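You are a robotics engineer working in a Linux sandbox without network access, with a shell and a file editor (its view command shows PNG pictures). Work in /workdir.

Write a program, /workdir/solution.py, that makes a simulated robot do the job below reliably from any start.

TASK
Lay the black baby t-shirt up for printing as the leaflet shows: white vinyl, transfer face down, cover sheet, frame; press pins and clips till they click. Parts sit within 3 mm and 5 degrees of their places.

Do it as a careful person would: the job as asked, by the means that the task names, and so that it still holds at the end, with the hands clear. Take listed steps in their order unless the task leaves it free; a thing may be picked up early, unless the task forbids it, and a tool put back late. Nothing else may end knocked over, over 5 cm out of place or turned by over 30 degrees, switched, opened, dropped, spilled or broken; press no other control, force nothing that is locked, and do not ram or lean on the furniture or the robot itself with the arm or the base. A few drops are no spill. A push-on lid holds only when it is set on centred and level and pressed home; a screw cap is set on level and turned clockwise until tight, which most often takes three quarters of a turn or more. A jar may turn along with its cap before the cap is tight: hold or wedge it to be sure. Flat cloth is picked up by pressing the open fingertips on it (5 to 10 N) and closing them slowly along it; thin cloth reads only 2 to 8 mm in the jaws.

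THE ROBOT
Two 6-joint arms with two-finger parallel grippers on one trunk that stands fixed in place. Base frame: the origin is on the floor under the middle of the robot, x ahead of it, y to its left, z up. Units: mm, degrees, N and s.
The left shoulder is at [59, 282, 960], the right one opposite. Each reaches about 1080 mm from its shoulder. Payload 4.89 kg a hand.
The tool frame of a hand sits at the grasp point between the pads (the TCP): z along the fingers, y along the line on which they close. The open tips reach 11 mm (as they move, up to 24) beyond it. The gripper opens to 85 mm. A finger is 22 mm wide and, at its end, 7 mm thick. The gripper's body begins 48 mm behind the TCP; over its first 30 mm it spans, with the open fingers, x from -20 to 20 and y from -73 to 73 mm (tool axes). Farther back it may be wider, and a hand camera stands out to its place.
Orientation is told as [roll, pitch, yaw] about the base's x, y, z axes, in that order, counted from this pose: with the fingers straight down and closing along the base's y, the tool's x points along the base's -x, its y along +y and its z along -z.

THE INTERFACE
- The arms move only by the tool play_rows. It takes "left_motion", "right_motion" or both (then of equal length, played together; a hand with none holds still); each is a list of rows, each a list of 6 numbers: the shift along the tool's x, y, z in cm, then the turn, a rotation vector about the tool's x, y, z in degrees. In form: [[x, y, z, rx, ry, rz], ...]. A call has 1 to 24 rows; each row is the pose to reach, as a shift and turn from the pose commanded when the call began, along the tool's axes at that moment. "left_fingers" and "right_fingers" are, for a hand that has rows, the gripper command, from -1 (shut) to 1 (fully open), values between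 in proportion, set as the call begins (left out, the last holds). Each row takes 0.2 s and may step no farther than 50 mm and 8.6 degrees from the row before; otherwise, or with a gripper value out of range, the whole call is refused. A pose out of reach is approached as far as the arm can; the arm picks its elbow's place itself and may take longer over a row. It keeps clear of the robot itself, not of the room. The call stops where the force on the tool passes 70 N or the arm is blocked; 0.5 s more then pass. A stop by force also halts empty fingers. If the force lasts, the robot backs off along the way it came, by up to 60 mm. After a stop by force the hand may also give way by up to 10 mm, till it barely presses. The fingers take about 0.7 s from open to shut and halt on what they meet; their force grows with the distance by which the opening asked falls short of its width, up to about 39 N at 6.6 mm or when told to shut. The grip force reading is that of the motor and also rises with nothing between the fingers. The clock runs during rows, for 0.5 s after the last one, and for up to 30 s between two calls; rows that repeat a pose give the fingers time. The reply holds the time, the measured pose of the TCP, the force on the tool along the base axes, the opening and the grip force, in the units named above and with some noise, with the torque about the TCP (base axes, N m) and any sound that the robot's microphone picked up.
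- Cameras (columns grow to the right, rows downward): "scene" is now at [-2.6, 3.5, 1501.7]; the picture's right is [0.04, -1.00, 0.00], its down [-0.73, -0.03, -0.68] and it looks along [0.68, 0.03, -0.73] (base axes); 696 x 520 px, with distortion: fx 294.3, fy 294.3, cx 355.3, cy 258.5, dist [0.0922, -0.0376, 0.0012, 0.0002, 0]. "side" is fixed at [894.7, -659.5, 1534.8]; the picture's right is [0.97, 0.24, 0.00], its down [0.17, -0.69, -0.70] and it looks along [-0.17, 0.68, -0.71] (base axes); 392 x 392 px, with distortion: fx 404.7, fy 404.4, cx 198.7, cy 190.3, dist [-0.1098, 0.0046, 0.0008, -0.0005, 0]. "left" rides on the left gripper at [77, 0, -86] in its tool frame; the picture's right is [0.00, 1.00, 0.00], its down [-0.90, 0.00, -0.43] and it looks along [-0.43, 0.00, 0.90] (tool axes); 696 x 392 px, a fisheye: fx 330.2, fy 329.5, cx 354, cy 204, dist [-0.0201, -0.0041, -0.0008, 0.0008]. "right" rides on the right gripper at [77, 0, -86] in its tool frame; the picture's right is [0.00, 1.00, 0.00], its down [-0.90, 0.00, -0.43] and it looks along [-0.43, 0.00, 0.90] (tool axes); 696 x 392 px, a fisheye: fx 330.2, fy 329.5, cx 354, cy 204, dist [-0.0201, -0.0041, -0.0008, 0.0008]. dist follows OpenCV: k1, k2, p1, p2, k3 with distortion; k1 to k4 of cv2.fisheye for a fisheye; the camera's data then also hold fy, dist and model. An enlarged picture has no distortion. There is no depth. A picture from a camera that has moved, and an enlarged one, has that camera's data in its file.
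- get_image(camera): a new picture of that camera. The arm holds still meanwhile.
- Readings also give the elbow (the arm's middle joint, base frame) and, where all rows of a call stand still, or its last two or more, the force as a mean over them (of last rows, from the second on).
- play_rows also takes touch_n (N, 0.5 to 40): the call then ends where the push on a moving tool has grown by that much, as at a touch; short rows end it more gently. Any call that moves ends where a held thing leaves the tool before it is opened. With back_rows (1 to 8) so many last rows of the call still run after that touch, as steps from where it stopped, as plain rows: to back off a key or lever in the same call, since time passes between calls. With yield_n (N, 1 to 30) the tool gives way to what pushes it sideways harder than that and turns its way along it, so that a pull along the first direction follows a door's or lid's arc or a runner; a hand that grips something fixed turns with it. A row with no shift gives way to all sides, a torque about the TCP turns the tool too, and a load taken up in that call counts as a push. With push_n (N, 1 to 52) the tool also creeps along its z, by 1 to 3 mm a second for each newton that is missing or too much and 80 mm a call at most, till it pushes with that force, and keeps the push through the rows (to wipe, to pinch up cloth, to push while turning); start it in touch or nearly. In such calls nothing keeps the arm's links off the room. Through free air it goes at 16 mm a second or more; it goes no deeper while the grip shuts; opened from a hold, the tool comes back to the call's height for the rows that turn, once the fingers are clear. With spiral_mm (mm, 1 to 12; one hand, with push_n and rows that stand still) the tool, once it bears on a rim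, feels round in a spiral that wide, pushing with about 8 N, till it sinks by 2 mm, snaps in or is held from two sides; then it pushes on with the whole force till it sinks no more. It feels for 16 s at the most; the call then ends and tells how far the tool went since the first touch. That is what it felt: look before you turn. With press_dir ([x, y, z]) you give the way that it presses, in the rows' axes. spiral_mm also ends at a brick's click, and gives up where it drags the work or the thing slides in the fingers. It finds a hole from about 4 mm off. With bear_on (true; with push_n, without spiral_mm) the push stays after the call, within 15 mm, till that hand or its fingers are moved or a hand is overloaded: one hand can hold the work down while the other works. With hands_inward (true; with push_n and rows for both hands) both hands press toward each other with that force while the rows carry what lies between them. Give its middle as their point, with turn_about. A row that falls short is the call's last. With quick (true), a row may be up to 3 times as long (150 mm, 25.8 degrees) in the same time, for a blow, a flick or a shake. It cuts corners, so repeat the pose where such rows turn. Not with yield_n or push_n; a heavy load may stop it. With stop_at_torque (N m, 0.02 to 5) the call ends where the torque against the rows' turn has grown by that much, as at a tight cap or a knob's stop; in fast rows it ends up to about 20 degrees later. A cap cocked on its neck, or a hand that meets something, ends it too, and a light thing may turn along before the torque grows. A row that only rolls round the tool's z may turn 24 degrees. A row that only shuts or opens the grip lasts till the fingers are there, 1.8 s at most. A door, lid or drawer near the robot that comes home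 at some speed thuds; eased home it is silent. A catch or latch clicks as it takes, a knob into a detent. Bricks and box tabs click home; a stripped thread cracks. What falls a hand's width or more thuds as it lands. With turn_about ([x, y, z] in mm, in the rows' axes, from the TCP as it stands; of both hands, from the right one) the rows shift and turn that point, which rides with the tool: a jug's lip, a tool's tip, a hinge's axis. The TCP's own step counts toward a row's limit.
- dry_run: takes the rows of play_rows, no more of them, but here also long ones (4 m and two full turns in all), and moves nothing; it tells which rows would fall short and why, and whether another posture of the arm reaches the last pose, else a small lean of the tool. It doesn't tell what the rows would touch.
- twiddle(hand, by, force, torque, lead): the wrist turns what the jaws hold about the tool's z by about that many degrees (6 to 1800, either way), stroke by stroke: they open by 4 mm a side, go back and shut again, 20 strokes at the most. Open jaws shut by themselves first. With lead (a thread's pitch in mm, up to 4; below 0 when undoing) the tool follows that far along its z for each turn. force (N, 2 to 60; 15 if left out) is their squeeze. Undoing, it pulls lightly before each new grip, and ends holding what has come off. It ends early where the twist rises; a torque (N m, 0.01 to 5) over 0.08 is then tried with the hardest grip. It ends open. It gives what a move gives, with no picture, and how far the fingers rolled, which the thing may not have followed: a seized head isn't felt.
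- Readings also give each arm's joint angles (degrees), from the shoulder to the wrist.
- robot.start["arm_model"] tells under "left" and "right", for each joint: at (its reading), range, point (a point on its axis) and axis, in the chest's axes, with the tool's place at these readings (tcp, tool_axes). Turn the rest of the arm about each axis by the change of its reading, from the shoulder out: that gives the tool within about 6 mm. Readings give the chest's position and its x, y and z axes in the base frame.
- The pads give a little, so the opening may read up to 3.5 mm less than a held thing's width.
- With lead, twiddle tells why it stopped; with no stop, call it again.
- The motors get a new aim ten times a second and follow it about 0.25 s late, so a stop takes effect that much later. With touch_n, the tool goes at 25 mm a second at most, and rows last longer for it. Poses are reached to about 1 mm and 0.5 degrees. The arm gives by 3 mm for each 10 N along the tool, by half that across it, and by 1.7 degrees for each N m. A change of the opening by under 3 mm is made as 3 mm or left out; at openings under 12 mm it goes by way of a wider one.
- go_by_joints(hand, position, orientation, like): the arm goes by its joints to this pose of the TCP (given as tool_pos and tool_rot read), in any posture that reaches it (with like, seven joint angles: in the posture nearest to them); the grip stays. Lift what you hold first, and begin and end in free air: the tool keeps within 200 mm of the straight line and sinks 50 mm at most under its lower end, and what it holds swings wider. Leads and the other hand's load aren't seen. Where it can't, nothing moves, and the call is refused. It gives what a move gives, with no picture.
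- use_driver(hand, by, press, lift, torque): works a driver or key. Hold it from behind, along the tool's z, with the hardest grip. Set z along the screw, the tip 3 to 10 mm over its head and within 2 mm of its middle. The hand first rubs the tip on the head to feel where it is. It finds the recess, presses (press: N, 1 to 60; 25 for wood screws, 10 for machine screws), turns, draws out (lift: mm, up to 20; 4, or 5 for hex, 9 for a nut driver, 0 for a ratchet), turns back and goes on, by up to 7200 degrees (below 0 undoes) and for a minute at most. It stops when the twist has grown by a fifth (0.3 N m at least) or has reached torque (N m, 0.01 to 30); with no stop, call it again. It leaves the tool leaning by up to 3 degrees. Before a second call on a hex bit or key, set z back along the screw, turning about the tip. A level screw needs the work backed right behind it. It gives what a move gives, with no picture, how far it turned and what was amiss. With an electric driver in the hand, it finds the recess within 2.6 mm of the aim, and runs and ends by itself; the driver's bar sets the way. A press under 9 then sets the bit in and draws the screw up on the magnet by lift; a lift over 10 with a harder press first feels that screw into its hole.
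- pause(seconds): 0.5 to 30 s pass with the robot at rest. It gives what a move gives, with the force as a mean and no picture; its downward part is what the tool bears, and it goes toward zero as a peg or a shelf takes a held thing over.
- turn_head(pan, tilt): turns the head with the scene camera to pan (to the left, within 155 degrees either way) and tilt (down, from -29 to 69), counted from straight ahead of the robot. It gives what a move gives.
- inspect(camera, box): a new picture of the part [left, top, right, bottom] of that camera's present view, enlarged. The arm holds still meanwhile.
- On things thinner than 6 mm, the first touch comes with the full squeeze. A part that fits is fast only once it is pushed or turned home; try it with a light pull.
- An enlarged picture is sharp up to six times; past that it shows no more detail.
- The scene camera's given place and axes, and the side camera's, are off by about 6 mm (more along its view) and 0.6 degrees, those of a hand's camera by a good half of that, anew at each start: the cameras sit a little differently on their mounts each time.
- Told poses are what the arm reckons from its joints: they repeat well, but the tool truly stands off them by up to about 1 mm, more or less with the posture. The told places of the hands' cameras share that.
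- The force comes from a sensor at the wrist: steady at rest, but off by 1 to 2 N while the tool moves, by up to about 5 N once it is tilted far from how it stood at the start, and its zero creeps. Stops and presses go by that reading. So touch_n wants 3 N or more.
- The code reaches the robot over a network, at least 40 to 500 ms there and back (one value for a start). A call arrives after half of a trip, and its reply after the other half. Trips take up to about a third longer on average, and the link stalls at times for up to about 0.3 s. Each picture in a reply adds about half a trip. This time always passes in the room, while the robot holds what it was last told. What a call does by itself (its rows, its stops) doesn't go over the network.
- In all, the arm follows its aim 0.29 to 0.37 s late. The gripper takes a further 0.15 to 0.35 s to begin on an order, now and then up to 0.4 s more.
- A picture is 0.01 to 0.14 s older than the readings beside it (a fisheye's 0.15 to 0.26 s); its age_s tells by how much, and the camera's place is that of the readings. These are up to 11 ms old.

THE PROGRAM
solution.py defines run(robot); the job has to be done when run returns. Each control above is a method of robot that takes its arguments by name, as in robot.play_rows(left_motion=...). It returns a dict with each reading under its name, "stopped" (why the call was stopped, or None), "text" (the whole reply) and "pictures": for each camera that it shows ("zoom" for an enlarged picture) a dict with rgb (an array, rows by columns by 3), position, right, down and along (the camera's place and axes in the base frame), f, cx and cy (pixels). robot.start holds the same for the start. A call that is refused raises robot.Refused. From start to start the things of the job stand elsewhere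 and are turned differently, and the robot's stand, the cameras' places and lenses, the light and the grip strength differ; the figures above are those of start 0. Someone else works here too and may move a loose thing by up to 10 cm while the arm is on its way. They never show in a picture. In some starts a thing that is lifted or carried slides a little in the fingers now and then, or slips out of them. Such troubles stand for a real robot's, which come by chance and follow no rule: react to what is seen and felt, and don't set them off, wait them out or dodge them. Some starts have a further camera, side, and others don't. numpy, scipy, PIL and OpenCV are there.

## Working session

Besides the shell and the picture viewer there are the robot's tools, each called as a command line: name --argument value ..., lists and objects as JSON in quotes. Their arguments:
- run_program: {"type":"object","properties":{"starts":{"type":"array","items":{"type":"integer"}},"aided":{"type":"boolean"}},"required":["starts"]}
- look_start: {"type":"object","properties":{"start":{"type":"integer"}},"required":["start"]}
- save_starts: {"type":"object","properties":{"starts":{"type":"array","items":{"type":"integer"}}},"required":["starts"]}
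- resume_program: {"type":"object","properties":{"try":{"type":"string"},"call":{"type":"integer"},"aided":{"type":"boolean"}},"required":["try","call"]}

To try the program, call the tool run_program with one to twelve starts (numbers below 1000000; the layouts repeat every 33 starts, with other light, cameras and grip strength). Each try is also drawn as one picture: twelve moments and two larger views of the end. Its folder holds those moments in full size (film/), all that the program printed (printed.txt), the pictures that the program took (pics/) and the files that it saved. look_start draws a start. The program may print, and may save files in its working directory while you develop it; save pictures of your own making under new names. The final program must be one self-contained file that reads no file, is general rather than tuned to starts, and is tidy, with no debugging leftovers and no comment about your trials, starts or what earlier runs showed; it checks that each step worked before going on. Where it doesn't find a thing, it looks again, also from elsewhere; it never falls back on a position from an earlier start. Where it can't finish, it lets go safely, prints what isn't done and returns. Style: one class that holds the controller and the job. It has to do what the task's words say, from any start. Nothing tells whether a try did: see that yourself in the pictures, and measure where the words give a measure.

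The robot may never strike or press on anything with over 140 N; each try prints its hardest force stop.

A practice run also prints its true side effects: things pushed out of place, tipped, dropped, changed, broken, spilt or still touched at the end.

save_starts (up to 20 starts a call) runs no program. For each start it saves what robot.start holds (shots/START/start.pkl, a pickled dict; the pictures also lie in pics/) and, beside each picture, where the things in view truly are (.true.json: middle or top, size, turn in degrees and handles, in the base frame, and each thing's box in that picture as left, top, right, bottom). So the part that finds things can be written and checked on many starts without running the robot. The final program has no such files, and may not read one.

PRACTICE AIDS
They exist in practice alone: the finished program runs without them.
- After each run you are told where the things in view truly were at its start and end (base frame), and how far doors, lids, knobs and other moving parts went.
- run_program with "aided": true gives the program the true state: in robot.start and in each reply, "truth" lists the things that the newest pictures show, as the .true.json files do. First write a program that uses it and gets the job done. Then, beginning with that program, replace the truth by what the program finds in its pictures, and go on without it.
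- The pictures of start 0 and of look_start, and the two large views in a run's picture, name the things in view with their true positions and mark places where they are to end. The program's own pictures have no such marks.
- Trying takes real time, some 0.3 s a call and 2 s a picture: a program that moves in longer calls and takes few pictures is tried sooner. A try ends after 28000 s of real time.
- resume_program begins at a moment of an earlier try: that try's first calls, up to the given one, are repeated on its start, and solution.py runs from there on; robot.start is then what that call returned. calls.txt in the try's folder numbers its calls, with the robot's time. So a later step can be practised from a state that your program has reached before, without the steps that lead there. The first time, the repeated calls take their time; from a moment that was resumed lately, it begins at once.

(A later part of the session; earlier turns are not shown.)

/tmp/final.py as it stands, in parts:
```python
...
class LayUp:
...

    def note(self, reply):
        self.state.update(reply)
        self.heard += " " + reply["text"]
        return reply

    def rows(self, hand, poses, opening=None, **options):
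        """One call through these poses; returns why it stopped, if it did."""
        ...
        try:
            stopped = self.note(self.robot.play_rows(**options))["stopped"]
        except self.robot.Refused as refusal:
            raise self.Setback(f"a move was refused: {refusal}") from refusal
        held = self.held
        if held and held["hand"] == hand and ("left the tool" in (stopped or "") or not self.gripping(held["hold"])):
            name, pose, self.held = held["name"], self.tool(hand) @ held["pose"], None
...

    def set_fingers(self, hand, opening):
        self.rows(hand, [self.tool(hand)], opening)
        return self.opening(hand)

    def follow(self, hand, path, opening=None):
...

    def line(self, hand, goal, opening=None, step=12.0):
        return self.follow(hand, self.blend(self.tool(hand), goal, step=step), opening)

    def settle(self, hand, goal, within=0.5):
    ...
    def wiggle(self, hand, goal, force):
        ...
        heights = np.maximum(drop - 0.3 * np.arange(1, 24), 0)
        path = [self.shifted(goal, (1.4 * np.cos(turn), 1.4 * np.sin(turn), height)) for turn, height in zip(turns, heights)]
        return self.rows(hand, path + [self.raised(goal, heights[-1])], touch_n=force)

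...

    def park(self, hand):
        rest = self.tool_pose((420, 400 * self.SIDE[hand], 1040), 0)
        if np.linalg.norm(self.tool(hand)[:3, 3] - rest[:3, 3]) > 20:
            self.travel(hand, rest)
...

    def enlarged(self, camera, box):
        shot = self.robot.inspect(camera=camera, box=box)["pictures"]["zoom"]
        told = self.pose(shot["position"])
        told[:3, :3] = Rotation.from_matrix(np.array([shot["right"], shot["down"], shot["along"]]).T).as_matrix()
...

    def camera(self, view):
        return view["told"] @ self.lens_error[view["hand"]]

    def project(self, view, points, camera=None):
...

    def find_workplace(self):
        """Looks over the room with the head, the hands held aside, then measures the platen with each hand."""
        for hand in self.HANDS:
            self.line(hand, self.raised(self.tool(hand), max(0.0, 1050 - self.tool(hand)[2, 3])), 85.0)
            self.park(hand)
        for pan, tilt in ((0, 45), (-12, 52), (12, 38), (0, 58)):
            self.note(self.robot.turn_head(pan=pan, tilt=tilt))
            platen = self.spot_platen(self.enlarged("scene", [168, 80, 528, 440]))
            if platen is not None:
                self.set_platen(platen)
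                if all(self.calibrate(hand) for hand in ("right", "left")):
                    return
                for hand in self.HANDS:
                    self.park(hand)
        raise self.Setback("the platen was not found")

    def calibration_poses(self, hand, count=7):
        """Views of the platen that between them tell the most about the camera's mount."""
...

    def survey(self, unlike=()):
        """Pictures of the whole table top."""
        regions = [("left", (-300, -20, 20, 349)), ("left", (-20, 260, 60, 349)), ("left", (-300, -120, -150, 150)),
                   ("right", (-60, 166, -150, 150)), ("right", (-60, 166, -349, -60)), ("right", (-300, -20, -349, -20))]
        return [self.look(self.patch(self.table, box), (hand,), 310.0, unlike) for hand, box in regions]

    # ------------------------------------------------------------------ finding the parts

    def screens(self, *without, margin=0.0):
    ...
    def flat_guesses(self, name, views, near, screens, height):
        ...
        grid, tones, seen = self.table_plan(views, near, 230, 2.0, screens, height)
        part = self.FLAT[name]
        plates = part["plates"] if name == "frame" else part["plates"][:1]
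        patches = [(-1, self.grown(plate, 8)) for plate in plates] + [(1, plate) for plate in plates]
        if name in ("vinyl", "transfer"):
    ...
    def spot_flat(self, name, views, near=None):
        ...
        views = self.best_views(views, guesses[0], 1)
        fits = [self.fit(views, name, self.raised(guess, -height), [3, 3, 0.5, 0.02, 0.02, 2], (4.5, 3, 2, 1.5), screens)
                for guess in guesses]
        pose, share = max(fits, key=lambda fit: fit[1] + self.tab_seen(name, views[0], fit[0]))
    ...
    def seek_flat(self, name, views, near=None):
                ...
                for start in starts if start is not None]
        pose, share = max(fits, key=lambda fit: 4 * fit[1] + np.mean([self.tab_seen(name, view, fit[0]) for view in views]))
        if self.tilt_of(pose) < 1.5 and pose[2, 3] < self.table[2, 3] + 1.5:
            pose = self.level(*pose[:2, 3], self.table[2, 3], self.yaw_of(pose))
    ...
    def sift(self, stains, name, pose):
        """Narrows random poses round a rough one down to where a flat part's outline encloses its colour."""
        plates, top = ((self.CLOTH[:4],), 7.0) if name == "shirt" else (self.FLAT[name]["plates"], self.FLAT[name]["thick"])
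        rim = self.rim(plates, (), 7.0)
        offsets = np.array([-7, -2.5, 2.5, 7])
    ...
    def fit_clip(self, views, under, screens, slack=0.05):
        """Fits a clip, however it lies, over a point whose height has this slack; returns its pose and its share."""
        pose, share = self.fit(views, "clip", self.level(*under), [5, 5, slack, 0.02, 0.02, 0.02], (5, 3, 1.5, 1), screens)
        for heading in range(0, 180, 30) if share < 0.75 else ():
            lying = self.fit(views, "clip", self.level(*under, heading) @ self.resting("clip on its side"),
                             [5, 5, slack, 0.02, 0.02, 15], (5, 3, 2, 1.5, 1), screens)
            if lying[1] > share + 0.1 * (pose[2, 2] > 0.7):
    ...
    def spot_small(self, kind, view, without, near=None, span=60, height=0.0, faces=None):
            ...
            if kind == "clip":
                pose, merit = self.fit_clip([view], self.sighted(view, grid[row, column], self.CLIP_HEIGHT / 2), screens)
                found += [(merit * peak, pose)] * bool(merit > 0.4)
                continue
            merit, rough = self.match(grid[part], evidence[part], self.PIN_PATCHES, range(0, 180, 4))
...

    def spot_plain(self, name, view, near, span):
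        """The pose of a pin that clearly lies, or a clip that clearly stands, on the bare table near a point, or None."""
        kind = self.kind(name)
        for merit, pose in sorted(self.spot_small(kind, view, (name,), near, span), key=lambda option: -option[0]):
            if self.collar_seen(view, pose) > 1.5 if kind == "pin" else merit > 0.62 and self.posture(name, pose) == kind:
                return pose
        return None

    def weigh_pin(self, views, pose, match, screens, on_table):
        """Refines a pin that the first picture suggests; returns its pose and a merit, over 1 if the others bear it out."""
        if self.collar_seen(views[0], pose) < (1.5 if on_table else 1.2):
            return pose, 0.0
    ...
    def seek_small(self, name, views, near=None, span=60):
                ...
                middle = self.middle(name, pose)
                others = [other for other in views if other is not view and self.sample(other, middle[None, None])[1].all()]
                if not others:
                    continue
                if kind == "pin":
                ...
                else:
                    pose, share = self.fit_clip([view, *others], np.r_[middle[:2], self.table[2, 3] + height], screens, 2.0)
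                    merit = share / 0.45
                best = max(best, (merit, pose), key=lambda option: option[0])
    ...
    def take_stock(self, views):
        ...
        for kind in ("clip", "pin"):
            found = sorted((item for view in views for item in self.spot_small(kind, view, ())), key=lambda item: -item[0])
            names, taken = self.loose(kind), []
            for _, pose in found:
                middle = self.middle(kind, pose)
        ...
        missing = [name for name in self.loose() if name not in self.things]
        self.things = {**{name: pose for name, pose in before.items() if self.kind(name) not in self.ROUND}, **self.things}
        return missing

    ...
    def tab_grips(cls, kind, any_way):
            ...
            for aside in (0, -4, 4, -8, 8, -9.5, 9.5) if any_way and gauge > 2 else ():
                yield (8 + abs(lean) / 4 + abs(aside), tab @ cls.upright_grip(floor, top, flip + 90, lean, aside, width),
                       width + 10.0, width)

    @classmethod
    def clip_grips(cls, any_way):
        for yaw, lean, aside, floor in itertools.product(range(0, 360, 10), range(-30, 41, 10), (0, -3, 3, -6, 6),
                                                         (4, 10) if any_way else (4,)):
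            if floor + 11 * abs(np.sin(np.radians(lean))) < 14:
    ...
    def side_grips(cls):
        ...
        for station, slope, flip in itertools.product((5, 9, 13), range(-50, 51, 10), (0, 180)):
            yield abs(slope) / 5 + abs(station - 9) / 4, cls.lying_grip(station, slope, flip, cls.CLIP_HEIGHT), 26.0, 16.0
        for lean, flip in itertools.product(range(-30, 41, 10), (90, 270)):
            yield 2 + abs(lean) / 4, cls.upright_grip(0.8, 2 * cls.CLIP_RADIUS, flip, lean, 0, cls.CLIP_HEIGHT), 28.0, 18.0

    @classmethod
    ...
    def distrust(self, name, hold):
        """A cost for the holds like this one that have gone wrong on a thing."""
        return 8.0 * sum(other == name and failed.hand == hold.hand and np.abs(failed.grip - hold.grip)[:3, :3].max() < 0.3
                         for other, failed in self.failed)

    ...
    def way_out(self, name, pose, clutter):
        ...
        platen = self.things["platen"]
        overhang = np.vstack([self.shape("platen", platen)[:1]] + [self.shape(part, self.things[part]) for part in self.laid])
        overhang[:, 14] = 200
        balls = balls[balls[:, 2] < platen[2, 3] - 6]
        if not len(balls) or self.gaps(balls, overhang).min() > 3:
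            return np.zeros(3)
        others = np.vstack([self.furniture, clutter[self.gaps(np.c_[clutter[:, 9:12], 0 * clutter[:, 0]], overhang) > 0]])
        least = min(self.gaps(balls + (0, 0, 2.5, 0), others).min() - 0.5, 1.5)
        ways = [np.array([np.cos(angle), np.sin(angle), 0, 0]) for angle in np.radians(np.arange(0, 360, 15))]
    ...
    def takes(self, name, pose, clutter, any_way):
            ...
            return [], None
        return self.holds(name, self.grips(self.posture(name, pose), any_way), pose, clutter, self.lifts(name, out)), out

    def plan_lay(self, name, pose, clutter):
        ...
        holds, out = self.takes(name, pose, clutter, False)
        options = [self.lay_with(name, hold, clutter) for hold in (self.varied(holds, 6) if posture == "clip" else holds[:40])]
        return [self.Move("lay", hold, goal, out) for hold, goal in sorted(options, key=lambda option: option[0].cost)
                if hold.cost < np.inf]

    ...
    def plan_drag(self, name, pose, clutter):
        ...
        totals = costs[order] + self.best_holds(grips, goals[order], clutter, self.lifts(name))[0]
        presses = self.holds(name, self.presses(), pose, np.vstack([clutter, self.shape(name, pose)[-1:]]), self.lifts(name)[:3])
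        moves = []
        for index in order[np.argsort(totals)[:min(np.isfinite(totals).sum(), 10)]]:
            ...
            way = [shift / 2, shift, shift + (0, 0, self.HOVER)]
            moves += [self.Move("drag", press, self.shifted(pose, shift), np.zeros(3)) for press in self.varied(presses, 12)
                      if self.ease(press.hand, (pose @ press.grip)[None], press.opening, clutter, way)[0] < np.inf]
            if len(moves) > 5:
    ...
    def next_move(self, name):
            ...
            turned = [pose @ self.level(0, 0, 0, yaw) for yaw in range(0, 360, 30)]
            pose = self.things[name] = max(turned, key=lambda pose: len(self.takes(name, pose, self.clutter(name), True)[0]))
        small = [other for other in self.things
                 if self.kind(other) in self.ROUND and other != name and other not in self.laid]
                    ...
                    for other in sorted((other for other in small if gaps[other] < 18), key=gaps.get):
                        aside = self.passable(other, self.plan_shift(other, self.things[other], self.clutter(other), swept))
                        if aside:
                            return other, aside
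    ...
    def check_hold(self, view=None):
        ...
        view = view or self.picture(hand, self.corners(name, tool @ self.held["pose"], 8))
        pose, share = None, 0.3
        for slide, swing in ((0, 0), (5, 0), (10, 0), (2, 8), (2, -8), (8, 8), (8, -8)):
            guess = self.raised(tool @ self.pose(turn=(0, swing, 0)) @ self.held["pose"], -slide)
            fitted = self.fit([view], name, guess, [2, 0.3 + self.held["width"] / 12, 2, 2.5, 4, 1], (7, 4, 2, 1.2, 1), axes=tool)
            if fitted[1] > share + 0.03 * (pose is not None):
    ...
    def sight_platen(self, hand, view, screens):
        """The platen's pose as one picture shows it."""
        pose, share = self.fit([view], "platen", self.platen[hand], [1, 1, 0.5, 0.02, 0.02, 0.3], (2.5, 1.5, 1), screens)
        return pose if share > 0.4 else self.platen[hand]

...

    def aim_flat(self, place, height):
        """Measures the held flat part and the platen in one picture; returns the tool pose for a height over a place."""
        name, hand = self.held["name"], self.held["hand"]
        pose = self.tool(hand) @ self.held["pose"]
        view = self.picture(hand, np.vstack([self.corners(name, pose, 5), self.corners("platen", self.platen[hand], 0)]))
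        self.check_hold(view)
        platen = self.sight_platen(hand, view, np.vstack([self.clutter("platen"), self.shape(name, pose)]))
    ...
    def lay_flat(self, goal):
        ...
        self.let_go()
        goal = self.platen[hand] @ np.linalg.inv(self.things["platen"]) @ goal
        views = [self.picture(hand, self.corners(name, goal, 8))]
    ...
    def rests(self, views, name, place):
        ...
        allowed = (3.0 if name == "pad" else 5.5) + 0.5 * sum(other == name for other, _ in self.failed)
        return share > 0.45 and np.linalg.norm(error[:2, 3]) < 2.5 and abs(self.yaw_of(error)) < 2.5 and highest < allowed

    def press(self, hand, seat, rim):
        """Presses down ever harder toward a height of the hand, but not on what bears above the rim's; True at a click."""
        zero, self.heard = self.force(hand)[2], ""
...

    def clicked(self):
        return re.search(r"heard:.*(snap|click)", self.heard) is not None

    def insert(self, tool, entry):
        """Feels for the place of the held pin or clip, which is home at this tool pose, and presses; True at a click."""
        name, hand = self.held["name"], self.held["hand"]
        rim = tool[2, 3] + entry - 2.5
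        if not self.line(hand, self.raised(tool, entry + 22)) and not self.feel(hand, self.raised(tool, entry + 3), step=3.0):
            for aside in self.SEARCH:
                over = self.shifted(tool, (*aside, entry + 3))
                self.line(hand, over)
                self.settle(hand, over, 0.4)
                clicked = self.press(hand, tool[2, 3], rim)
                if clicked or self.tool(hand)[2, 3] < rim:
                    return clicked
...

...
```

```bash
cd /workdir; cat > e1.py <<'EOF'
from ed import *
M,F,S,P,K='30_move.py','50_find.py','55_spot.py','60_plan.py','70_skills.py'
sub(M,'''        path = [self.shifted(goal, (1.4 * np.cos(turn), 1.4 * np.sin(turn), height)) for turn, height in zip(turns, heights)]
''','''        path = [self.shifted(goal, shift) for shift in np.c_[1.4 * np.cos(turns), 1.4 * np.sin(turns), heights]]
''')
swap(F,'survey','''
    def survey(self, unlike=()):
        """Pictures of the whole table top."""
        regions = {"left": [(-300, -20, 20, 349), (-20, 260, 60, 349), (-300, -120, -150, 150)],
                   "right": [(-60, 166, -150, 150), (-60, 166, -349, -60), (-300, -20, -349, -20)]}
        return [self.look(self.patch(self.table, box), (hand,), 310.0, unlike)
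                for hand, boxes in regions.items() for box in boxes]
''')
sub(S,'''        fits = [self.fit(views, name, self.raised(guess, -height), [3, 3, 0.5, 0.02, 0.02, 2], (4.5, 3, 2, 1.5), screens)
                for guess in guesses]''','''        doubt = [3, 3, 0.5, 0.02, 0.02, 2]
        fits = [self.fit(views, name, self.raised(guess, -height), doubt, (4.5, 3, 2, 1.5), screens)
                for guess in guesses]''')
sub(S,'''        pose, share = max(fits, key=lambda fit: 4 * fit[1] + np.mean([self.tab_seen(name, view, fit[0]) for view in views]))
''','''        merits = [4 * share + np.mean([self.tab_seen(name, view, pose) for view in views]) for pose, share in fits]
        pose, share = fits[np.argmax(merits)]
''')
sub(S,'''        plates, top = ((self.CLOTH[:4],), 7.0) if name == "shirt" else (self.FLAT[name]["plates"], self.FLAT[name]["thick"])
''','''        part = self.FLAT[name]
        plates, top = ((self.CLOTH[:4],), 7.0) if name == "shirt" else (part["plates"], part["thick"])
''')
sub(S,'''        pose, share = self.fit(views, "clip", self.level(*under), [5, 5, slack, 0.02, 0.02, 0.02], (5, 3, 1.5, 1), screens)
''','''        doubt = [5, 5, slack, 0.02, 0.02]
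        pose, share = self.fit(views, "clip", self.level(*under), doubt + [0.02], (5, 3, 1.5, 1), screens)
''')
sub(S,"[5, 5, slack, 0.02, 0.02, 15], (5, 3, 2, 1.5, 1), screens)","doubt + [15], (5, 3, 2, 1.5, 1), screens)")
sub(S,'''                pose, merit = self.fit_clip([view], self.sighted(view, grid[row, column], self.CLIP_HEIGHT / 2), screens)
                found += [(merit * peak, pose)] * bool(merit > 0.4)
''','''                under = self.sighted(view, grid[row, column], self.CLIP_HEIGHT / 2)
                pose, share = self.fit_clip([view], under, screens)
                if share > 0.4:
                    found.append((share * peak, pose))
''')
swap(S,'spot_plain','''
    def spot_plain(self, name, view, near, span):
        """The pose of a pin that clearly lies, or a clip that clearly stands, on the bare table, or None."""
        kind = self.kind(name)
        for merit, pose in sorted(self.spot_small(kind, view, (name,), near, span), key=lambda option: -option[0]):
            if kind == "pin" and self.collar_seen(view, pose) > 1.5:
                return pose
            if self.posture(name, pose) == "clip" and merit > 0.62:
                return pose
        return None
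''')
sub(S,"Refines a pin that the first picture suggests; returns its pose and a merit, over 1 if the others bear it out.","Refines a pin seen in the first picture; returns its pose and a merit, over 1 if the others bear it out.")
sub(S,'''                others = [other for other in views if other is not view and self.sample(other, middle[None, None])[1].all()]
''','''                others = [other for other in views
                          if other is not view and self.sample(other, middle[None, None])[1].all()]
''')
sub(S,'''                    pose, share = self.fit_clip([view, *others], np.r_[middle[:2], self.table[2, 3] + height], screens, 2.0)
''','''                    under = np.r_[middle[:2], self.table[2, 3] + height]
                    pose, share = self.fit_clip([view, *others], under, screens, 2.0)
''')
sub(S,'''            found = sorted((item for view in views for item in self.spot_small(kind, view, ())), key=lambda item: -item[0])
            names, taken = self.loose(kind), []
            for _, pose in found:''','''            found = [item for view in views for item in self.spot_small(kind, view, ())]
            names, taken = self.loose(kind), []
            for _, pose in sorted(found, key=lambda item: -item[0]):''')
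sub(S,'''        self.things = {**{name: pose for name, pose in before.items() if self.kind(name) not in self.ROUND}, **self.things}
''','''        for name, pose in before.items():
            if self.kind(name) not in self.ROUND:
                self.things.setdefault(name, pose)
''')
sub(P,'''                yield (8 + abs(lean) / 4 + abs(aside), tab @ cls.upright_grip(floor, top, flip + 90, lean, aside, width),
                       width + 10.0, width)''','''                grip = tab @ cls.upright_grip(floor, top, flip + 90, lean, aside, width)
                yield 8 + abs(lean) / 4 + abs(aside), grip, width + 10.0, width''')
sub(P,'''            yield abs(slope) / 5 + abs(station - 9) / 4, cls.lying_grip(station, slope, flip, cls.CLIP_HEIGHT), 26.0, 16.0
''','''            grip = cls.lying_grip(station, slope, flip, cls.CLIP_HEIGHT)
            yield abs(slope) / 5 + abs(station - 9) / 4, grip, 26.0, 16.0
''')
sub(P,'''            yield 2 + abs(lean) / 4, cls.upright_grip(0.8, 2 * cls.CLIP_RADIUS, flip, lean, 0, cls.CLIP_HEIGHT), 28.0, 18.0
''','''            grip = cls.upright_grip(0.8, 2 * cls.CLIP_RADIUS, flip, lean, 0, cls.CLIP_HEIGHT)
            yield 2 + abs(lean) / 4, grip, 28.0, 18.0
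''')
sub(P,'''    def clip_grips(cls, any_way):
''','''    def clip_grips(cls, any_way):
        """Grips round an upright clip: low down or, if any way will do, also near its top."""
''')
sub(P,'''        return 8.0 * sum(other == name and failed.hand == hold.hand and np.abs(failed.grip - hold.grip)[:3, :3].max() < 0.3
                         for other, failed in self.failed)''','''        return 8.0 * sum(np.abs(failed.grip - hold.grip)[:3, :3].max() < 0.3
                         for other, failed in self.failed if other == name and failed.hand == hold.hand)''')
sub(P,'''        overhang = np.vstack([self.shape("platen", platen)[:1]] + [self.shape(part, self.things[part]) for part in self.laid])
''','''        overhang = np.vstack([self.shape("platen", platen)[:1]]
                             + [self.shape(part, self.things[part]) for part in self.laid])
''')
sub(P,'''        others = np.vstack([self.furniture, clutter[self.gaps(np.c_[clutter[:, 9:12], 0 * clutter[:, 0]], overhang) > 0]])
''','''        apart = self.gaps(np.c_[clutter[:, 9:12], np.zeros(len(clutter))], overhang) > 0
        others = np.vstack([self.furniture, clutter[apart]])
''')
sub(P,'''        return self.holds(name, self.grips(self.posture(name, pose), any_way), pose, clutter, self.lifts(name, out)), out
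''','''        grips = self.grips(self.posture(name, pose), any_way)
        return self.holds(name, grips, pose, clutter, self.lifts(name, out)), out
''')
sub(P,'''        options = [self.lay_with(name, hold, clutter) for hold in (self.varied(holds, 6) if posture == "clip" else holds[:40])]
        return [self.Move("lay", hold, goal, out) for hold, goal in sorted(options, key=lambda option: option[0].cost)
                if hold.cost < np.inf]''','''        holds = self.varied(holds, 6) if posture == "clip" else holds[:40]
        moves = [self.Move("lay", *self.lay_with(name, hold, clutter), out) for hold in holds]
        return sorted((move for move in moves if move.hold.cost < np.inf), key=lambda move: move.hold.cost)''')
sub(P,'''        presses = self.holds(name, self.presses(), pose, np.vstack([clutter, self.shape(name, pose)[-1:]]), self.lifts(name)[:3])
''','''        with_tab = np.vstack([clutter, self.shape(name, pose)[-1:]])
        presses = self.varied(self.holds(name, self.presses(), pose, with_tab, self.lifts(name)[:3]), 12)
''')
sub(P,"for press in self.varied(presses, 12)\n","for press in presses\n")
sub(P,'''            pose = self.things[name] = max(turned, key=lambda pose: len(self.takes(name, pose, self.clutter(name), True)[0]))
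''','''            counts = [len(self.takes(name, option, self.clutter(name), True)[0]) for option in turned]
            pose = self.things[name] = turned[np.argmax(counts)]
''')
sub(P,'''                        aside = self.passable(other, self.plan_shift(other, self.things[other], self.clutter(other), swept))
''','''                        shifts = self.plan_shift(other, self.things[other], self.clutter(other), swept)
                        aside = self.passable(other, shifts)
''')
sub(K,'''        pose, share = None, 0.3
        for slide''','''        pose, share, doubt = None, 0.3, [2, 0.3 + self.held["width"] / 12, 2, 2.5, 4, 1]
        for slide''')
sub(K,'''guess, [2, 0.3 + self.held["width"] / 12, 2, 2.5, 4, 1], (7''','''guess, doubt, (7''')
sub(K,'''        pose, share = self.fit([view], "platen", self.platen[hand], [1, 1, 0.5, 0.02, 0.02, 0.3], (2.5, 1.5, 1), screens)
''','''        doubt = [1, 1, 0.5, 0.02, 0.02, 0.3]
        pose, share = self.fit([view], "platen", self.platen[hand], doubt, (2.5, 1.5, 1), screens)
''')
sub(K,"Measures the held flat part and the platen in one picture; returns the tool pose for a height over a place.","Measures the held flat part against the platen; returns the tool pose for a height over a place.")
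sub(K,'''        view = self.picture(hand, np.vstack([self.corners(name, pose, 5), self.corners("platen", self.platen[hand], 0)]))
''','''        both = np.vstack([self.corners(name, pose, 5), self.corners("platen", self.platen[hand], 0)])
        view = self.picture(hand, both)
''')
sub(K,'''        return share > 0.45 and np.linalg.norm(error[:2, 3]) < 2.5 and abs(self.yaw_of(error)) < 2.5 and highest < allowed
''','''        in_place = np.linalg.norm(error[:2, 3]) < 2.5 and abs(self.yaw_of(error)) < 2.5
        return share > 0.45 and in_place and highest < allowed
''')
sub(K,"Presses down ever harder toward a height of the hand, but not on what bears above the rim's; True at a click.","Presses ever harder toward a height of the hand, but only lightly above the rim's; True at a click.")
sub(K,"Feels for the place of the held pin or clip, which is home at this tool pose, and presses; True at a click.","Feels for the place of the held pin or clip, home at this tool pose, and presses; True at a click.")
sub(K,'''        if not self.line(hand, self.raised(tool, entry + 22)) and not self.feel(hand, self.raised(tool, entry + 3), step=3.0):
            for aside in self.SEARCH:
                over = self.shifted(tool, (*aside, entry + 3))
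                self.line(hand, over)
                self.settle(hand, over, 0.4)
                clicked = self.press(hand, tool[2, 3], rim)
                if clicked or self.tool(hand)[2, 3] < rim:
                    return clicked
                self.line(hand, over)
''','''        stopped = self.line(hand, self.raised(tool, entry + 22))
        stopped = stopped or self.feel(hand, self.raised(tool, entry + 3), step=3.0)
        for aside in () if stopped else self.SEARCH:
            over = self.shifted(tool, (*aside, entry + 3))
            self.line(hand, over)
            self.settle(hand, over, 0.4)
            clicked = self.press(hand, tool[2, 3], rim)
            if clicked or self.tool(hand)[2, 3] < rim:
                return clicked
            self.line(hand, over)
''')
sub(K,"Presses with the shut fingertips on a pin or clip that should stand in its place; returns whether it is home.","Presses the shut fingertips on a pin or clip that should stand in its place; True if it is home.")
sub(K,'''            views.append(self.look(np.vstack([self.corners(name, self.things[name], 8) for name in doubtful]), unlike=views))
            for name in list(doubtful):
                place = self.things[name]
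                pose, share = self.fit(views[-1:], name, place, [2, 2, 0.3, 0.02, 0.02, 0.02], (3.5, 2, 1.2, 1), self.screens(name))
''','''            points = np.vstack([self.corners(name, self.things[name], 8) for name in doubtful])
            views.append(self.look(points, unlike=views))
            for name in list(doubtful):
                place, doubt = self.things[name], [2, 2, 0.3, 0.02, 0.02, 0.02]
                pose, share = self.fit(views[-1:], name, place, doubt, (3.5, 2, 1.2, 1), self.screens(name))
''')
sub(K,'''self.platen[hand] @ np.linalg.inv(self.things["platen"]) @ goal''','self.reckoned(hand, goal)',2)
sub(K,'''self.platen[hand] @ np.linalg.inv(self.things["platen"]) @ self.things[name] @ hold.grip''','self.reckoned(hand, self.things[name]) @ hold.grip')
sub(K,'''    def aim_flat(''','''    def reckoned(self, hand, pose):
        """A pose on the platen as one arm reckons it."""
        return self.platen[hand] @ np.linalg.inv(self.things["platen"]) @ pose

    def aim_flat(''')
sub(K,'''    def clicked(self):
''','''    def clicked(self):
        """Whether the microphone has picked up a click since the press began."""
''')
sub(M,'''    def note(self, reply):
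        self.state.update(reply)
        self.heard += " " + reply["text"]
        return reply
''','''    def note(self, reply):
        """Keeps the readings and sounds of a reply."""
        self.state.update(reply)
        self.heard += " " + reply["text"]
        return reply
''')
sub(M,'''    def set_fingers(self, hand, opening):
        self.rows(hand, [self.tool(hand)], opening)
        return self.opening(hand)
''','''    def set_fingers(self, hand, opening):
        self.rows(hand, [self.tool(hand)], opening)
''')
sub(M,'''    def line(self, hand, goal, opening=None, step=12.0):
''','''    def line(self, hand, goal, opening=None, step=12.0):
        """Moves straight to a pose; returns why it stopped, if it did."""
''')
sub(M,'''    def park(self, hand):
''','''    def park(self, hand):
        """Takes a hand aside, clear of the table and of the other arm."""
''')
sub('40_see.py','''    def enlarged(self, camera, box):
''','''    def enlarged(self, camera, box):
        """A new picture of a part of a camera's view, with the camera's told pose."""
''')
sub('40_see.py','''    def camera(self, view):
''','''    def camera(self, view):
        """The camera's pose for a picture, corrected for its mount."""
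''')
sub(K,'''                setbacks[len(self.laid)] += 2 if self.lost_track else 1
                if setbacks[len(self.laid)] > 10:
                    raise
''','''                setbacks[len(self.laid)] += 2 if self.lost_track else 1
                if setbacks[len(self.laid)] > 10:
                    raise
                print(f"Looking again, since {setback}.")
''')
EOF
python3 e1.py; grep -n "set_fingers" src/*.py; python3 strip.py /tmp/final.py; grep -n '"the \|f"the ' src/*.py | head -40
```

```text
src/30_move.py:42:    def set_fingers(self, hand, opening):
src/70_skills.py:140:        self.set_fingers(hand, self.squeeze(hold))
src/70_skills.py:145:            self.set_fingers(hand, hold.opening)
src/70_skills.py:201:        self.set_fingers(hand, held["hold"].opening)
unused members []
undefined members []
undefined in look {'HANDS'}
undefined in lying_grip {'PIN_LENGTH'}
no doc ['__init__', 'level', 'apply', 'raised', 'yaw_of', 'tilt_of', 'rod', 'kind', 'opening', 'force', 'set_fingers', 'tones', 'grown']
2228 lines
src/30_move.py:39:            raise self.Setback(f"the {name} left the fingers")
src/30_move.py:166:                raise self.Setback(f"the {hand} hand was stopped on its way")
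src/30_move.py:169:        raise self.Setback(f"the {hand} hand does not get to its place")
src/50_find.py:93:        raise self.Setback("the platen was not found")
src/70_skills.py:42:            raise self.Astray(f"the {name} is not where it was")
src/70_skills.py:81:            raise self.Setback(f"the {name} is not where it was")
src/70_skills.py:89:            raise self.Setback(f"the {name} has shifted in the fingers")
src/70_skills.py:102:            raise self.Setback(f"the {name} is not in the fingers as it should be")
src/70_skills.py:123:            raise self.Setback(f"the hand was stopped over the {name}")
src/70_skills.py:135:            raise self.Setback(f"the fingers met something over the {name}")
src/70_skills.py:146:            raise self.Setback(f"the fingers missed the {name}")
src/70_skills.py:184:                    raise self.Setback(f"the {hand} hand was stopped on its way")
src/70_skills.py:223:            raise self.Setback(f"the fingertips did not land on the {name}")
src/70_skills.py:273:            raise self.Setback(f"the {name} does not go down")
src/70_skills.py:279:            raise self.Setback(f"the {name} does not lie in its place")
src/70_skills.py:326:        raise self.Setback(f"the {name} does not find its place")
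src/70_skills.py:347:            raise self.Setback(f"the {name} did not click")
src/70_skills.py:382:            raise self.Astray(f"the {self.loose(kind)[0]} was not found")
src/70_skills.py:451:            raise self.Astray(f"the {doubtful[0]} is not on its post")
```

```bash
cd /workdir; cat > e1.py <<'EOF'
from ed import *
M,F,S,P,K='30_move.py','50_find.py','55_spot.py','60_plan.py','70_skills.py'
sub(M,'''    def note(self, reply):''','''    def call(self, control, **arguments):
        """Calls one of the robot's controls; a refusal is a setback."""
        try:
            return control(**arguments)
        except self.robot.Refused as refusal:
            raise self.Setback(f"a call was refused: {refusal}") from refusal

    def note(self, reply):''')
sub(M,'''        try:
            stopped = self.note(self.robot.play_rows(**options))["stopped"]
        except self.robot.Refused as refusal:
            raise self.Setback(f"a move was refused: {refusal}") from refusal
''','''        stopped = self.note(self.call(self.robot.play_rows, **options))["stopped"]
''')
sub('40_see.py','self.robot.inspect(camera=camera, box=box)','self.call(self.robot.inspect, camera=camera, box=box)')
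swap(F,'find_workplace','''
    def find_workplace(self):
        """Looks over the room with the head, the hands held aside, then measures the platen with each hand."""
        for hand in self.HANDS:
            self.line(hand, self.raised(self.tool(hand), max(0.0, 1050 - self.tool(hand)[2, 3])), 85.0)
        for pan, tilt in ((0, 45), (-12, 52), (12, 38), (0, 58)):
            with contextlib.suppress(self.Setback):
                for hand in self.HANDS:
                    self.park(hand)
                self.note(self.call(self.robot.turn_head, pan=pan, tilt=tilt))
                platen = self.spot_platen(self.enlarged("scene", [168, 80, 528, 440]))
                if platen is not None:
                    self.set_platen(platen)
                    if all(self.calibrate(hand) for hand in ("right", "left")):
                        return
        raise self.Setback("the platen was not found")
''')
sub(K,'''        except self.Setback as setback:
            print(f"Not done: {', '.join(self.loose()) or 'the last look'}, since {setback}.")
        finally:
            self.clear_hands()
            for hand in self.HANDS:
                with contextlib.suppress(self.Setback):
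                    self.park(hand)
''','''        except Exception as trouble:
            print(f"Not done: {', '.join(self.loose()) or 'the last look'} ({type(trouble).__name__}: {trouble}).")
        self.clear_hands()
        for hand in self.HANDS:
            with contextlib.suppress(self.Setback):
                self.park(hand)
''')
sub(K,'''            if low > 0:
                self.rise(hand, low)
''','''            with contextlib.suppress(self.Setback):
                if low > 0:
                    self.rise(hand, low)
''')
EOF
python3 e1.py; python3 strip.py /tmp/final.py; ./build.sh d3.py; echo 'STOP=lambda J: J.ncall>1500' >> solution.py; python3 t9.py clip 2>&1 | tail; python3 t8.py | grep -v "^   "
```

```text
unused members []
undefined members []
undefined in look {'HANDS'}
undefined in lying_grip {'PIN_LENGTH'}
no doc ['__init__', 'level', 'apply', 'raised', 'yaw_of', 'tilt_of', 'rod', 'kind', 'opening', 'force', 'set_fingers', 'tones', 'grown']
2232 lines
029_start66 clip 3 h 10.0 away 14.0 tilt 0 (array([ 0.6, -0.2, -0.1]), 0) 3.3
029_start66 clip 1 h 12.0 away 144.0 tilt 0 None 2.7
029_start66 clip 2 h 10.0 away 8.0 tilt 0 (array([-0.2, -0.3, -1.6]), 0) 2.2
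029_start68 clip 3 h 8.0 away 74.0 tilt 0 (array([ 0.7, -0.1, -0.4]), 0) 5.6
029_start68 clip 1 h 30.0 away 29.0 tilt 90 (array([-0. ,  0. , -0.2]), 90) 8.0
029_start71 clip 3 h 30.0 away 55.0 tilt 90 (array([ 0.1, -0.1, -0.7]), 90) 4.0
029_start71 clip 2 h 30.0 away 86.0 tilt 90 (array([-0.1,  0. , -0.3]), 90) 4.3
029_start74 clip 2 h 10.0 away 39.0 tilt 180 (array([-1.3,  0.1, -1.7]), 180) 3.1
029_start74 clip 1 h 10.0 away 84.0 tilt 106 (array([ 0.7,  0.4, -0.1]), 90) 5.1
029_start74 clip 3 h 9.0 away 15.0 tilt 90 (array([ 0. , -1.3,  0.7]), 90) 3.6
030_start69 frame (array([0.1, 0.5, 0.9]), 11, 11, -96.0, 83) 3.5
030_start69 cover (array([ 0.5, -0.1,  0. ]), 22, 22, -90.0, -90) 3.2
030_start69 pad (array([ 0.3,  0.4, -0.1]), 5, 5, -95.0, -95) 3.0
030_start69 transfer (array([ 0.7,  0.7, -1.2]), 11, 12, -54.0, -55) 3.0
030_start72 frame (array([ 1.1, -1.5,  0.6]), 20, 20, -130.0, 50) 2.7
030_start72 transfer (array([ 0.7, -0.7,  0.2]), 1, 0, -89.0, -89) 2.9
030_start72 vinyl (array([ 0.7, -1.1, -0.3]), 15, 15, -112.0, -112) 2.8
030_start72 cover (array([ 0.5, -0.2,  0.2]), 11, 10, -95.0, -95) 3.2
030_start75 cover (array([-0.8, -0.6, -1.6]), 17, 18, -79.0, -79) 2.3
030_start75 frame (array([-0.3,  0.1, -0.6]), 11, 11, -123.0, 57) 2.1
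030_start75 transfer (array([ 0.1,  0.7, -2. ]), 12, 12, -63.0, -64) 2.3
030_start75 vinyl (array([-0.2,  0. , -0.7]), 18, 18, -39.0, -38) 2.2
030_start77 transfer (array([ 0.5, -0. , -0.4]), 1, 0, -101.0, -101) 3.3
030_start77 pad (array([ 0.3,  1.3, -0.7]), 0, 0, -78.0, -78) 3.3
030_start77 vinyl (array([ 0.1,  0.6, -0.5]), 15, 14, -91.0, -92) 2.8
030_start77 frame (array([-0.1,  0.6,  0.2]), 14, 14, -79.0, 102) 3.2
```

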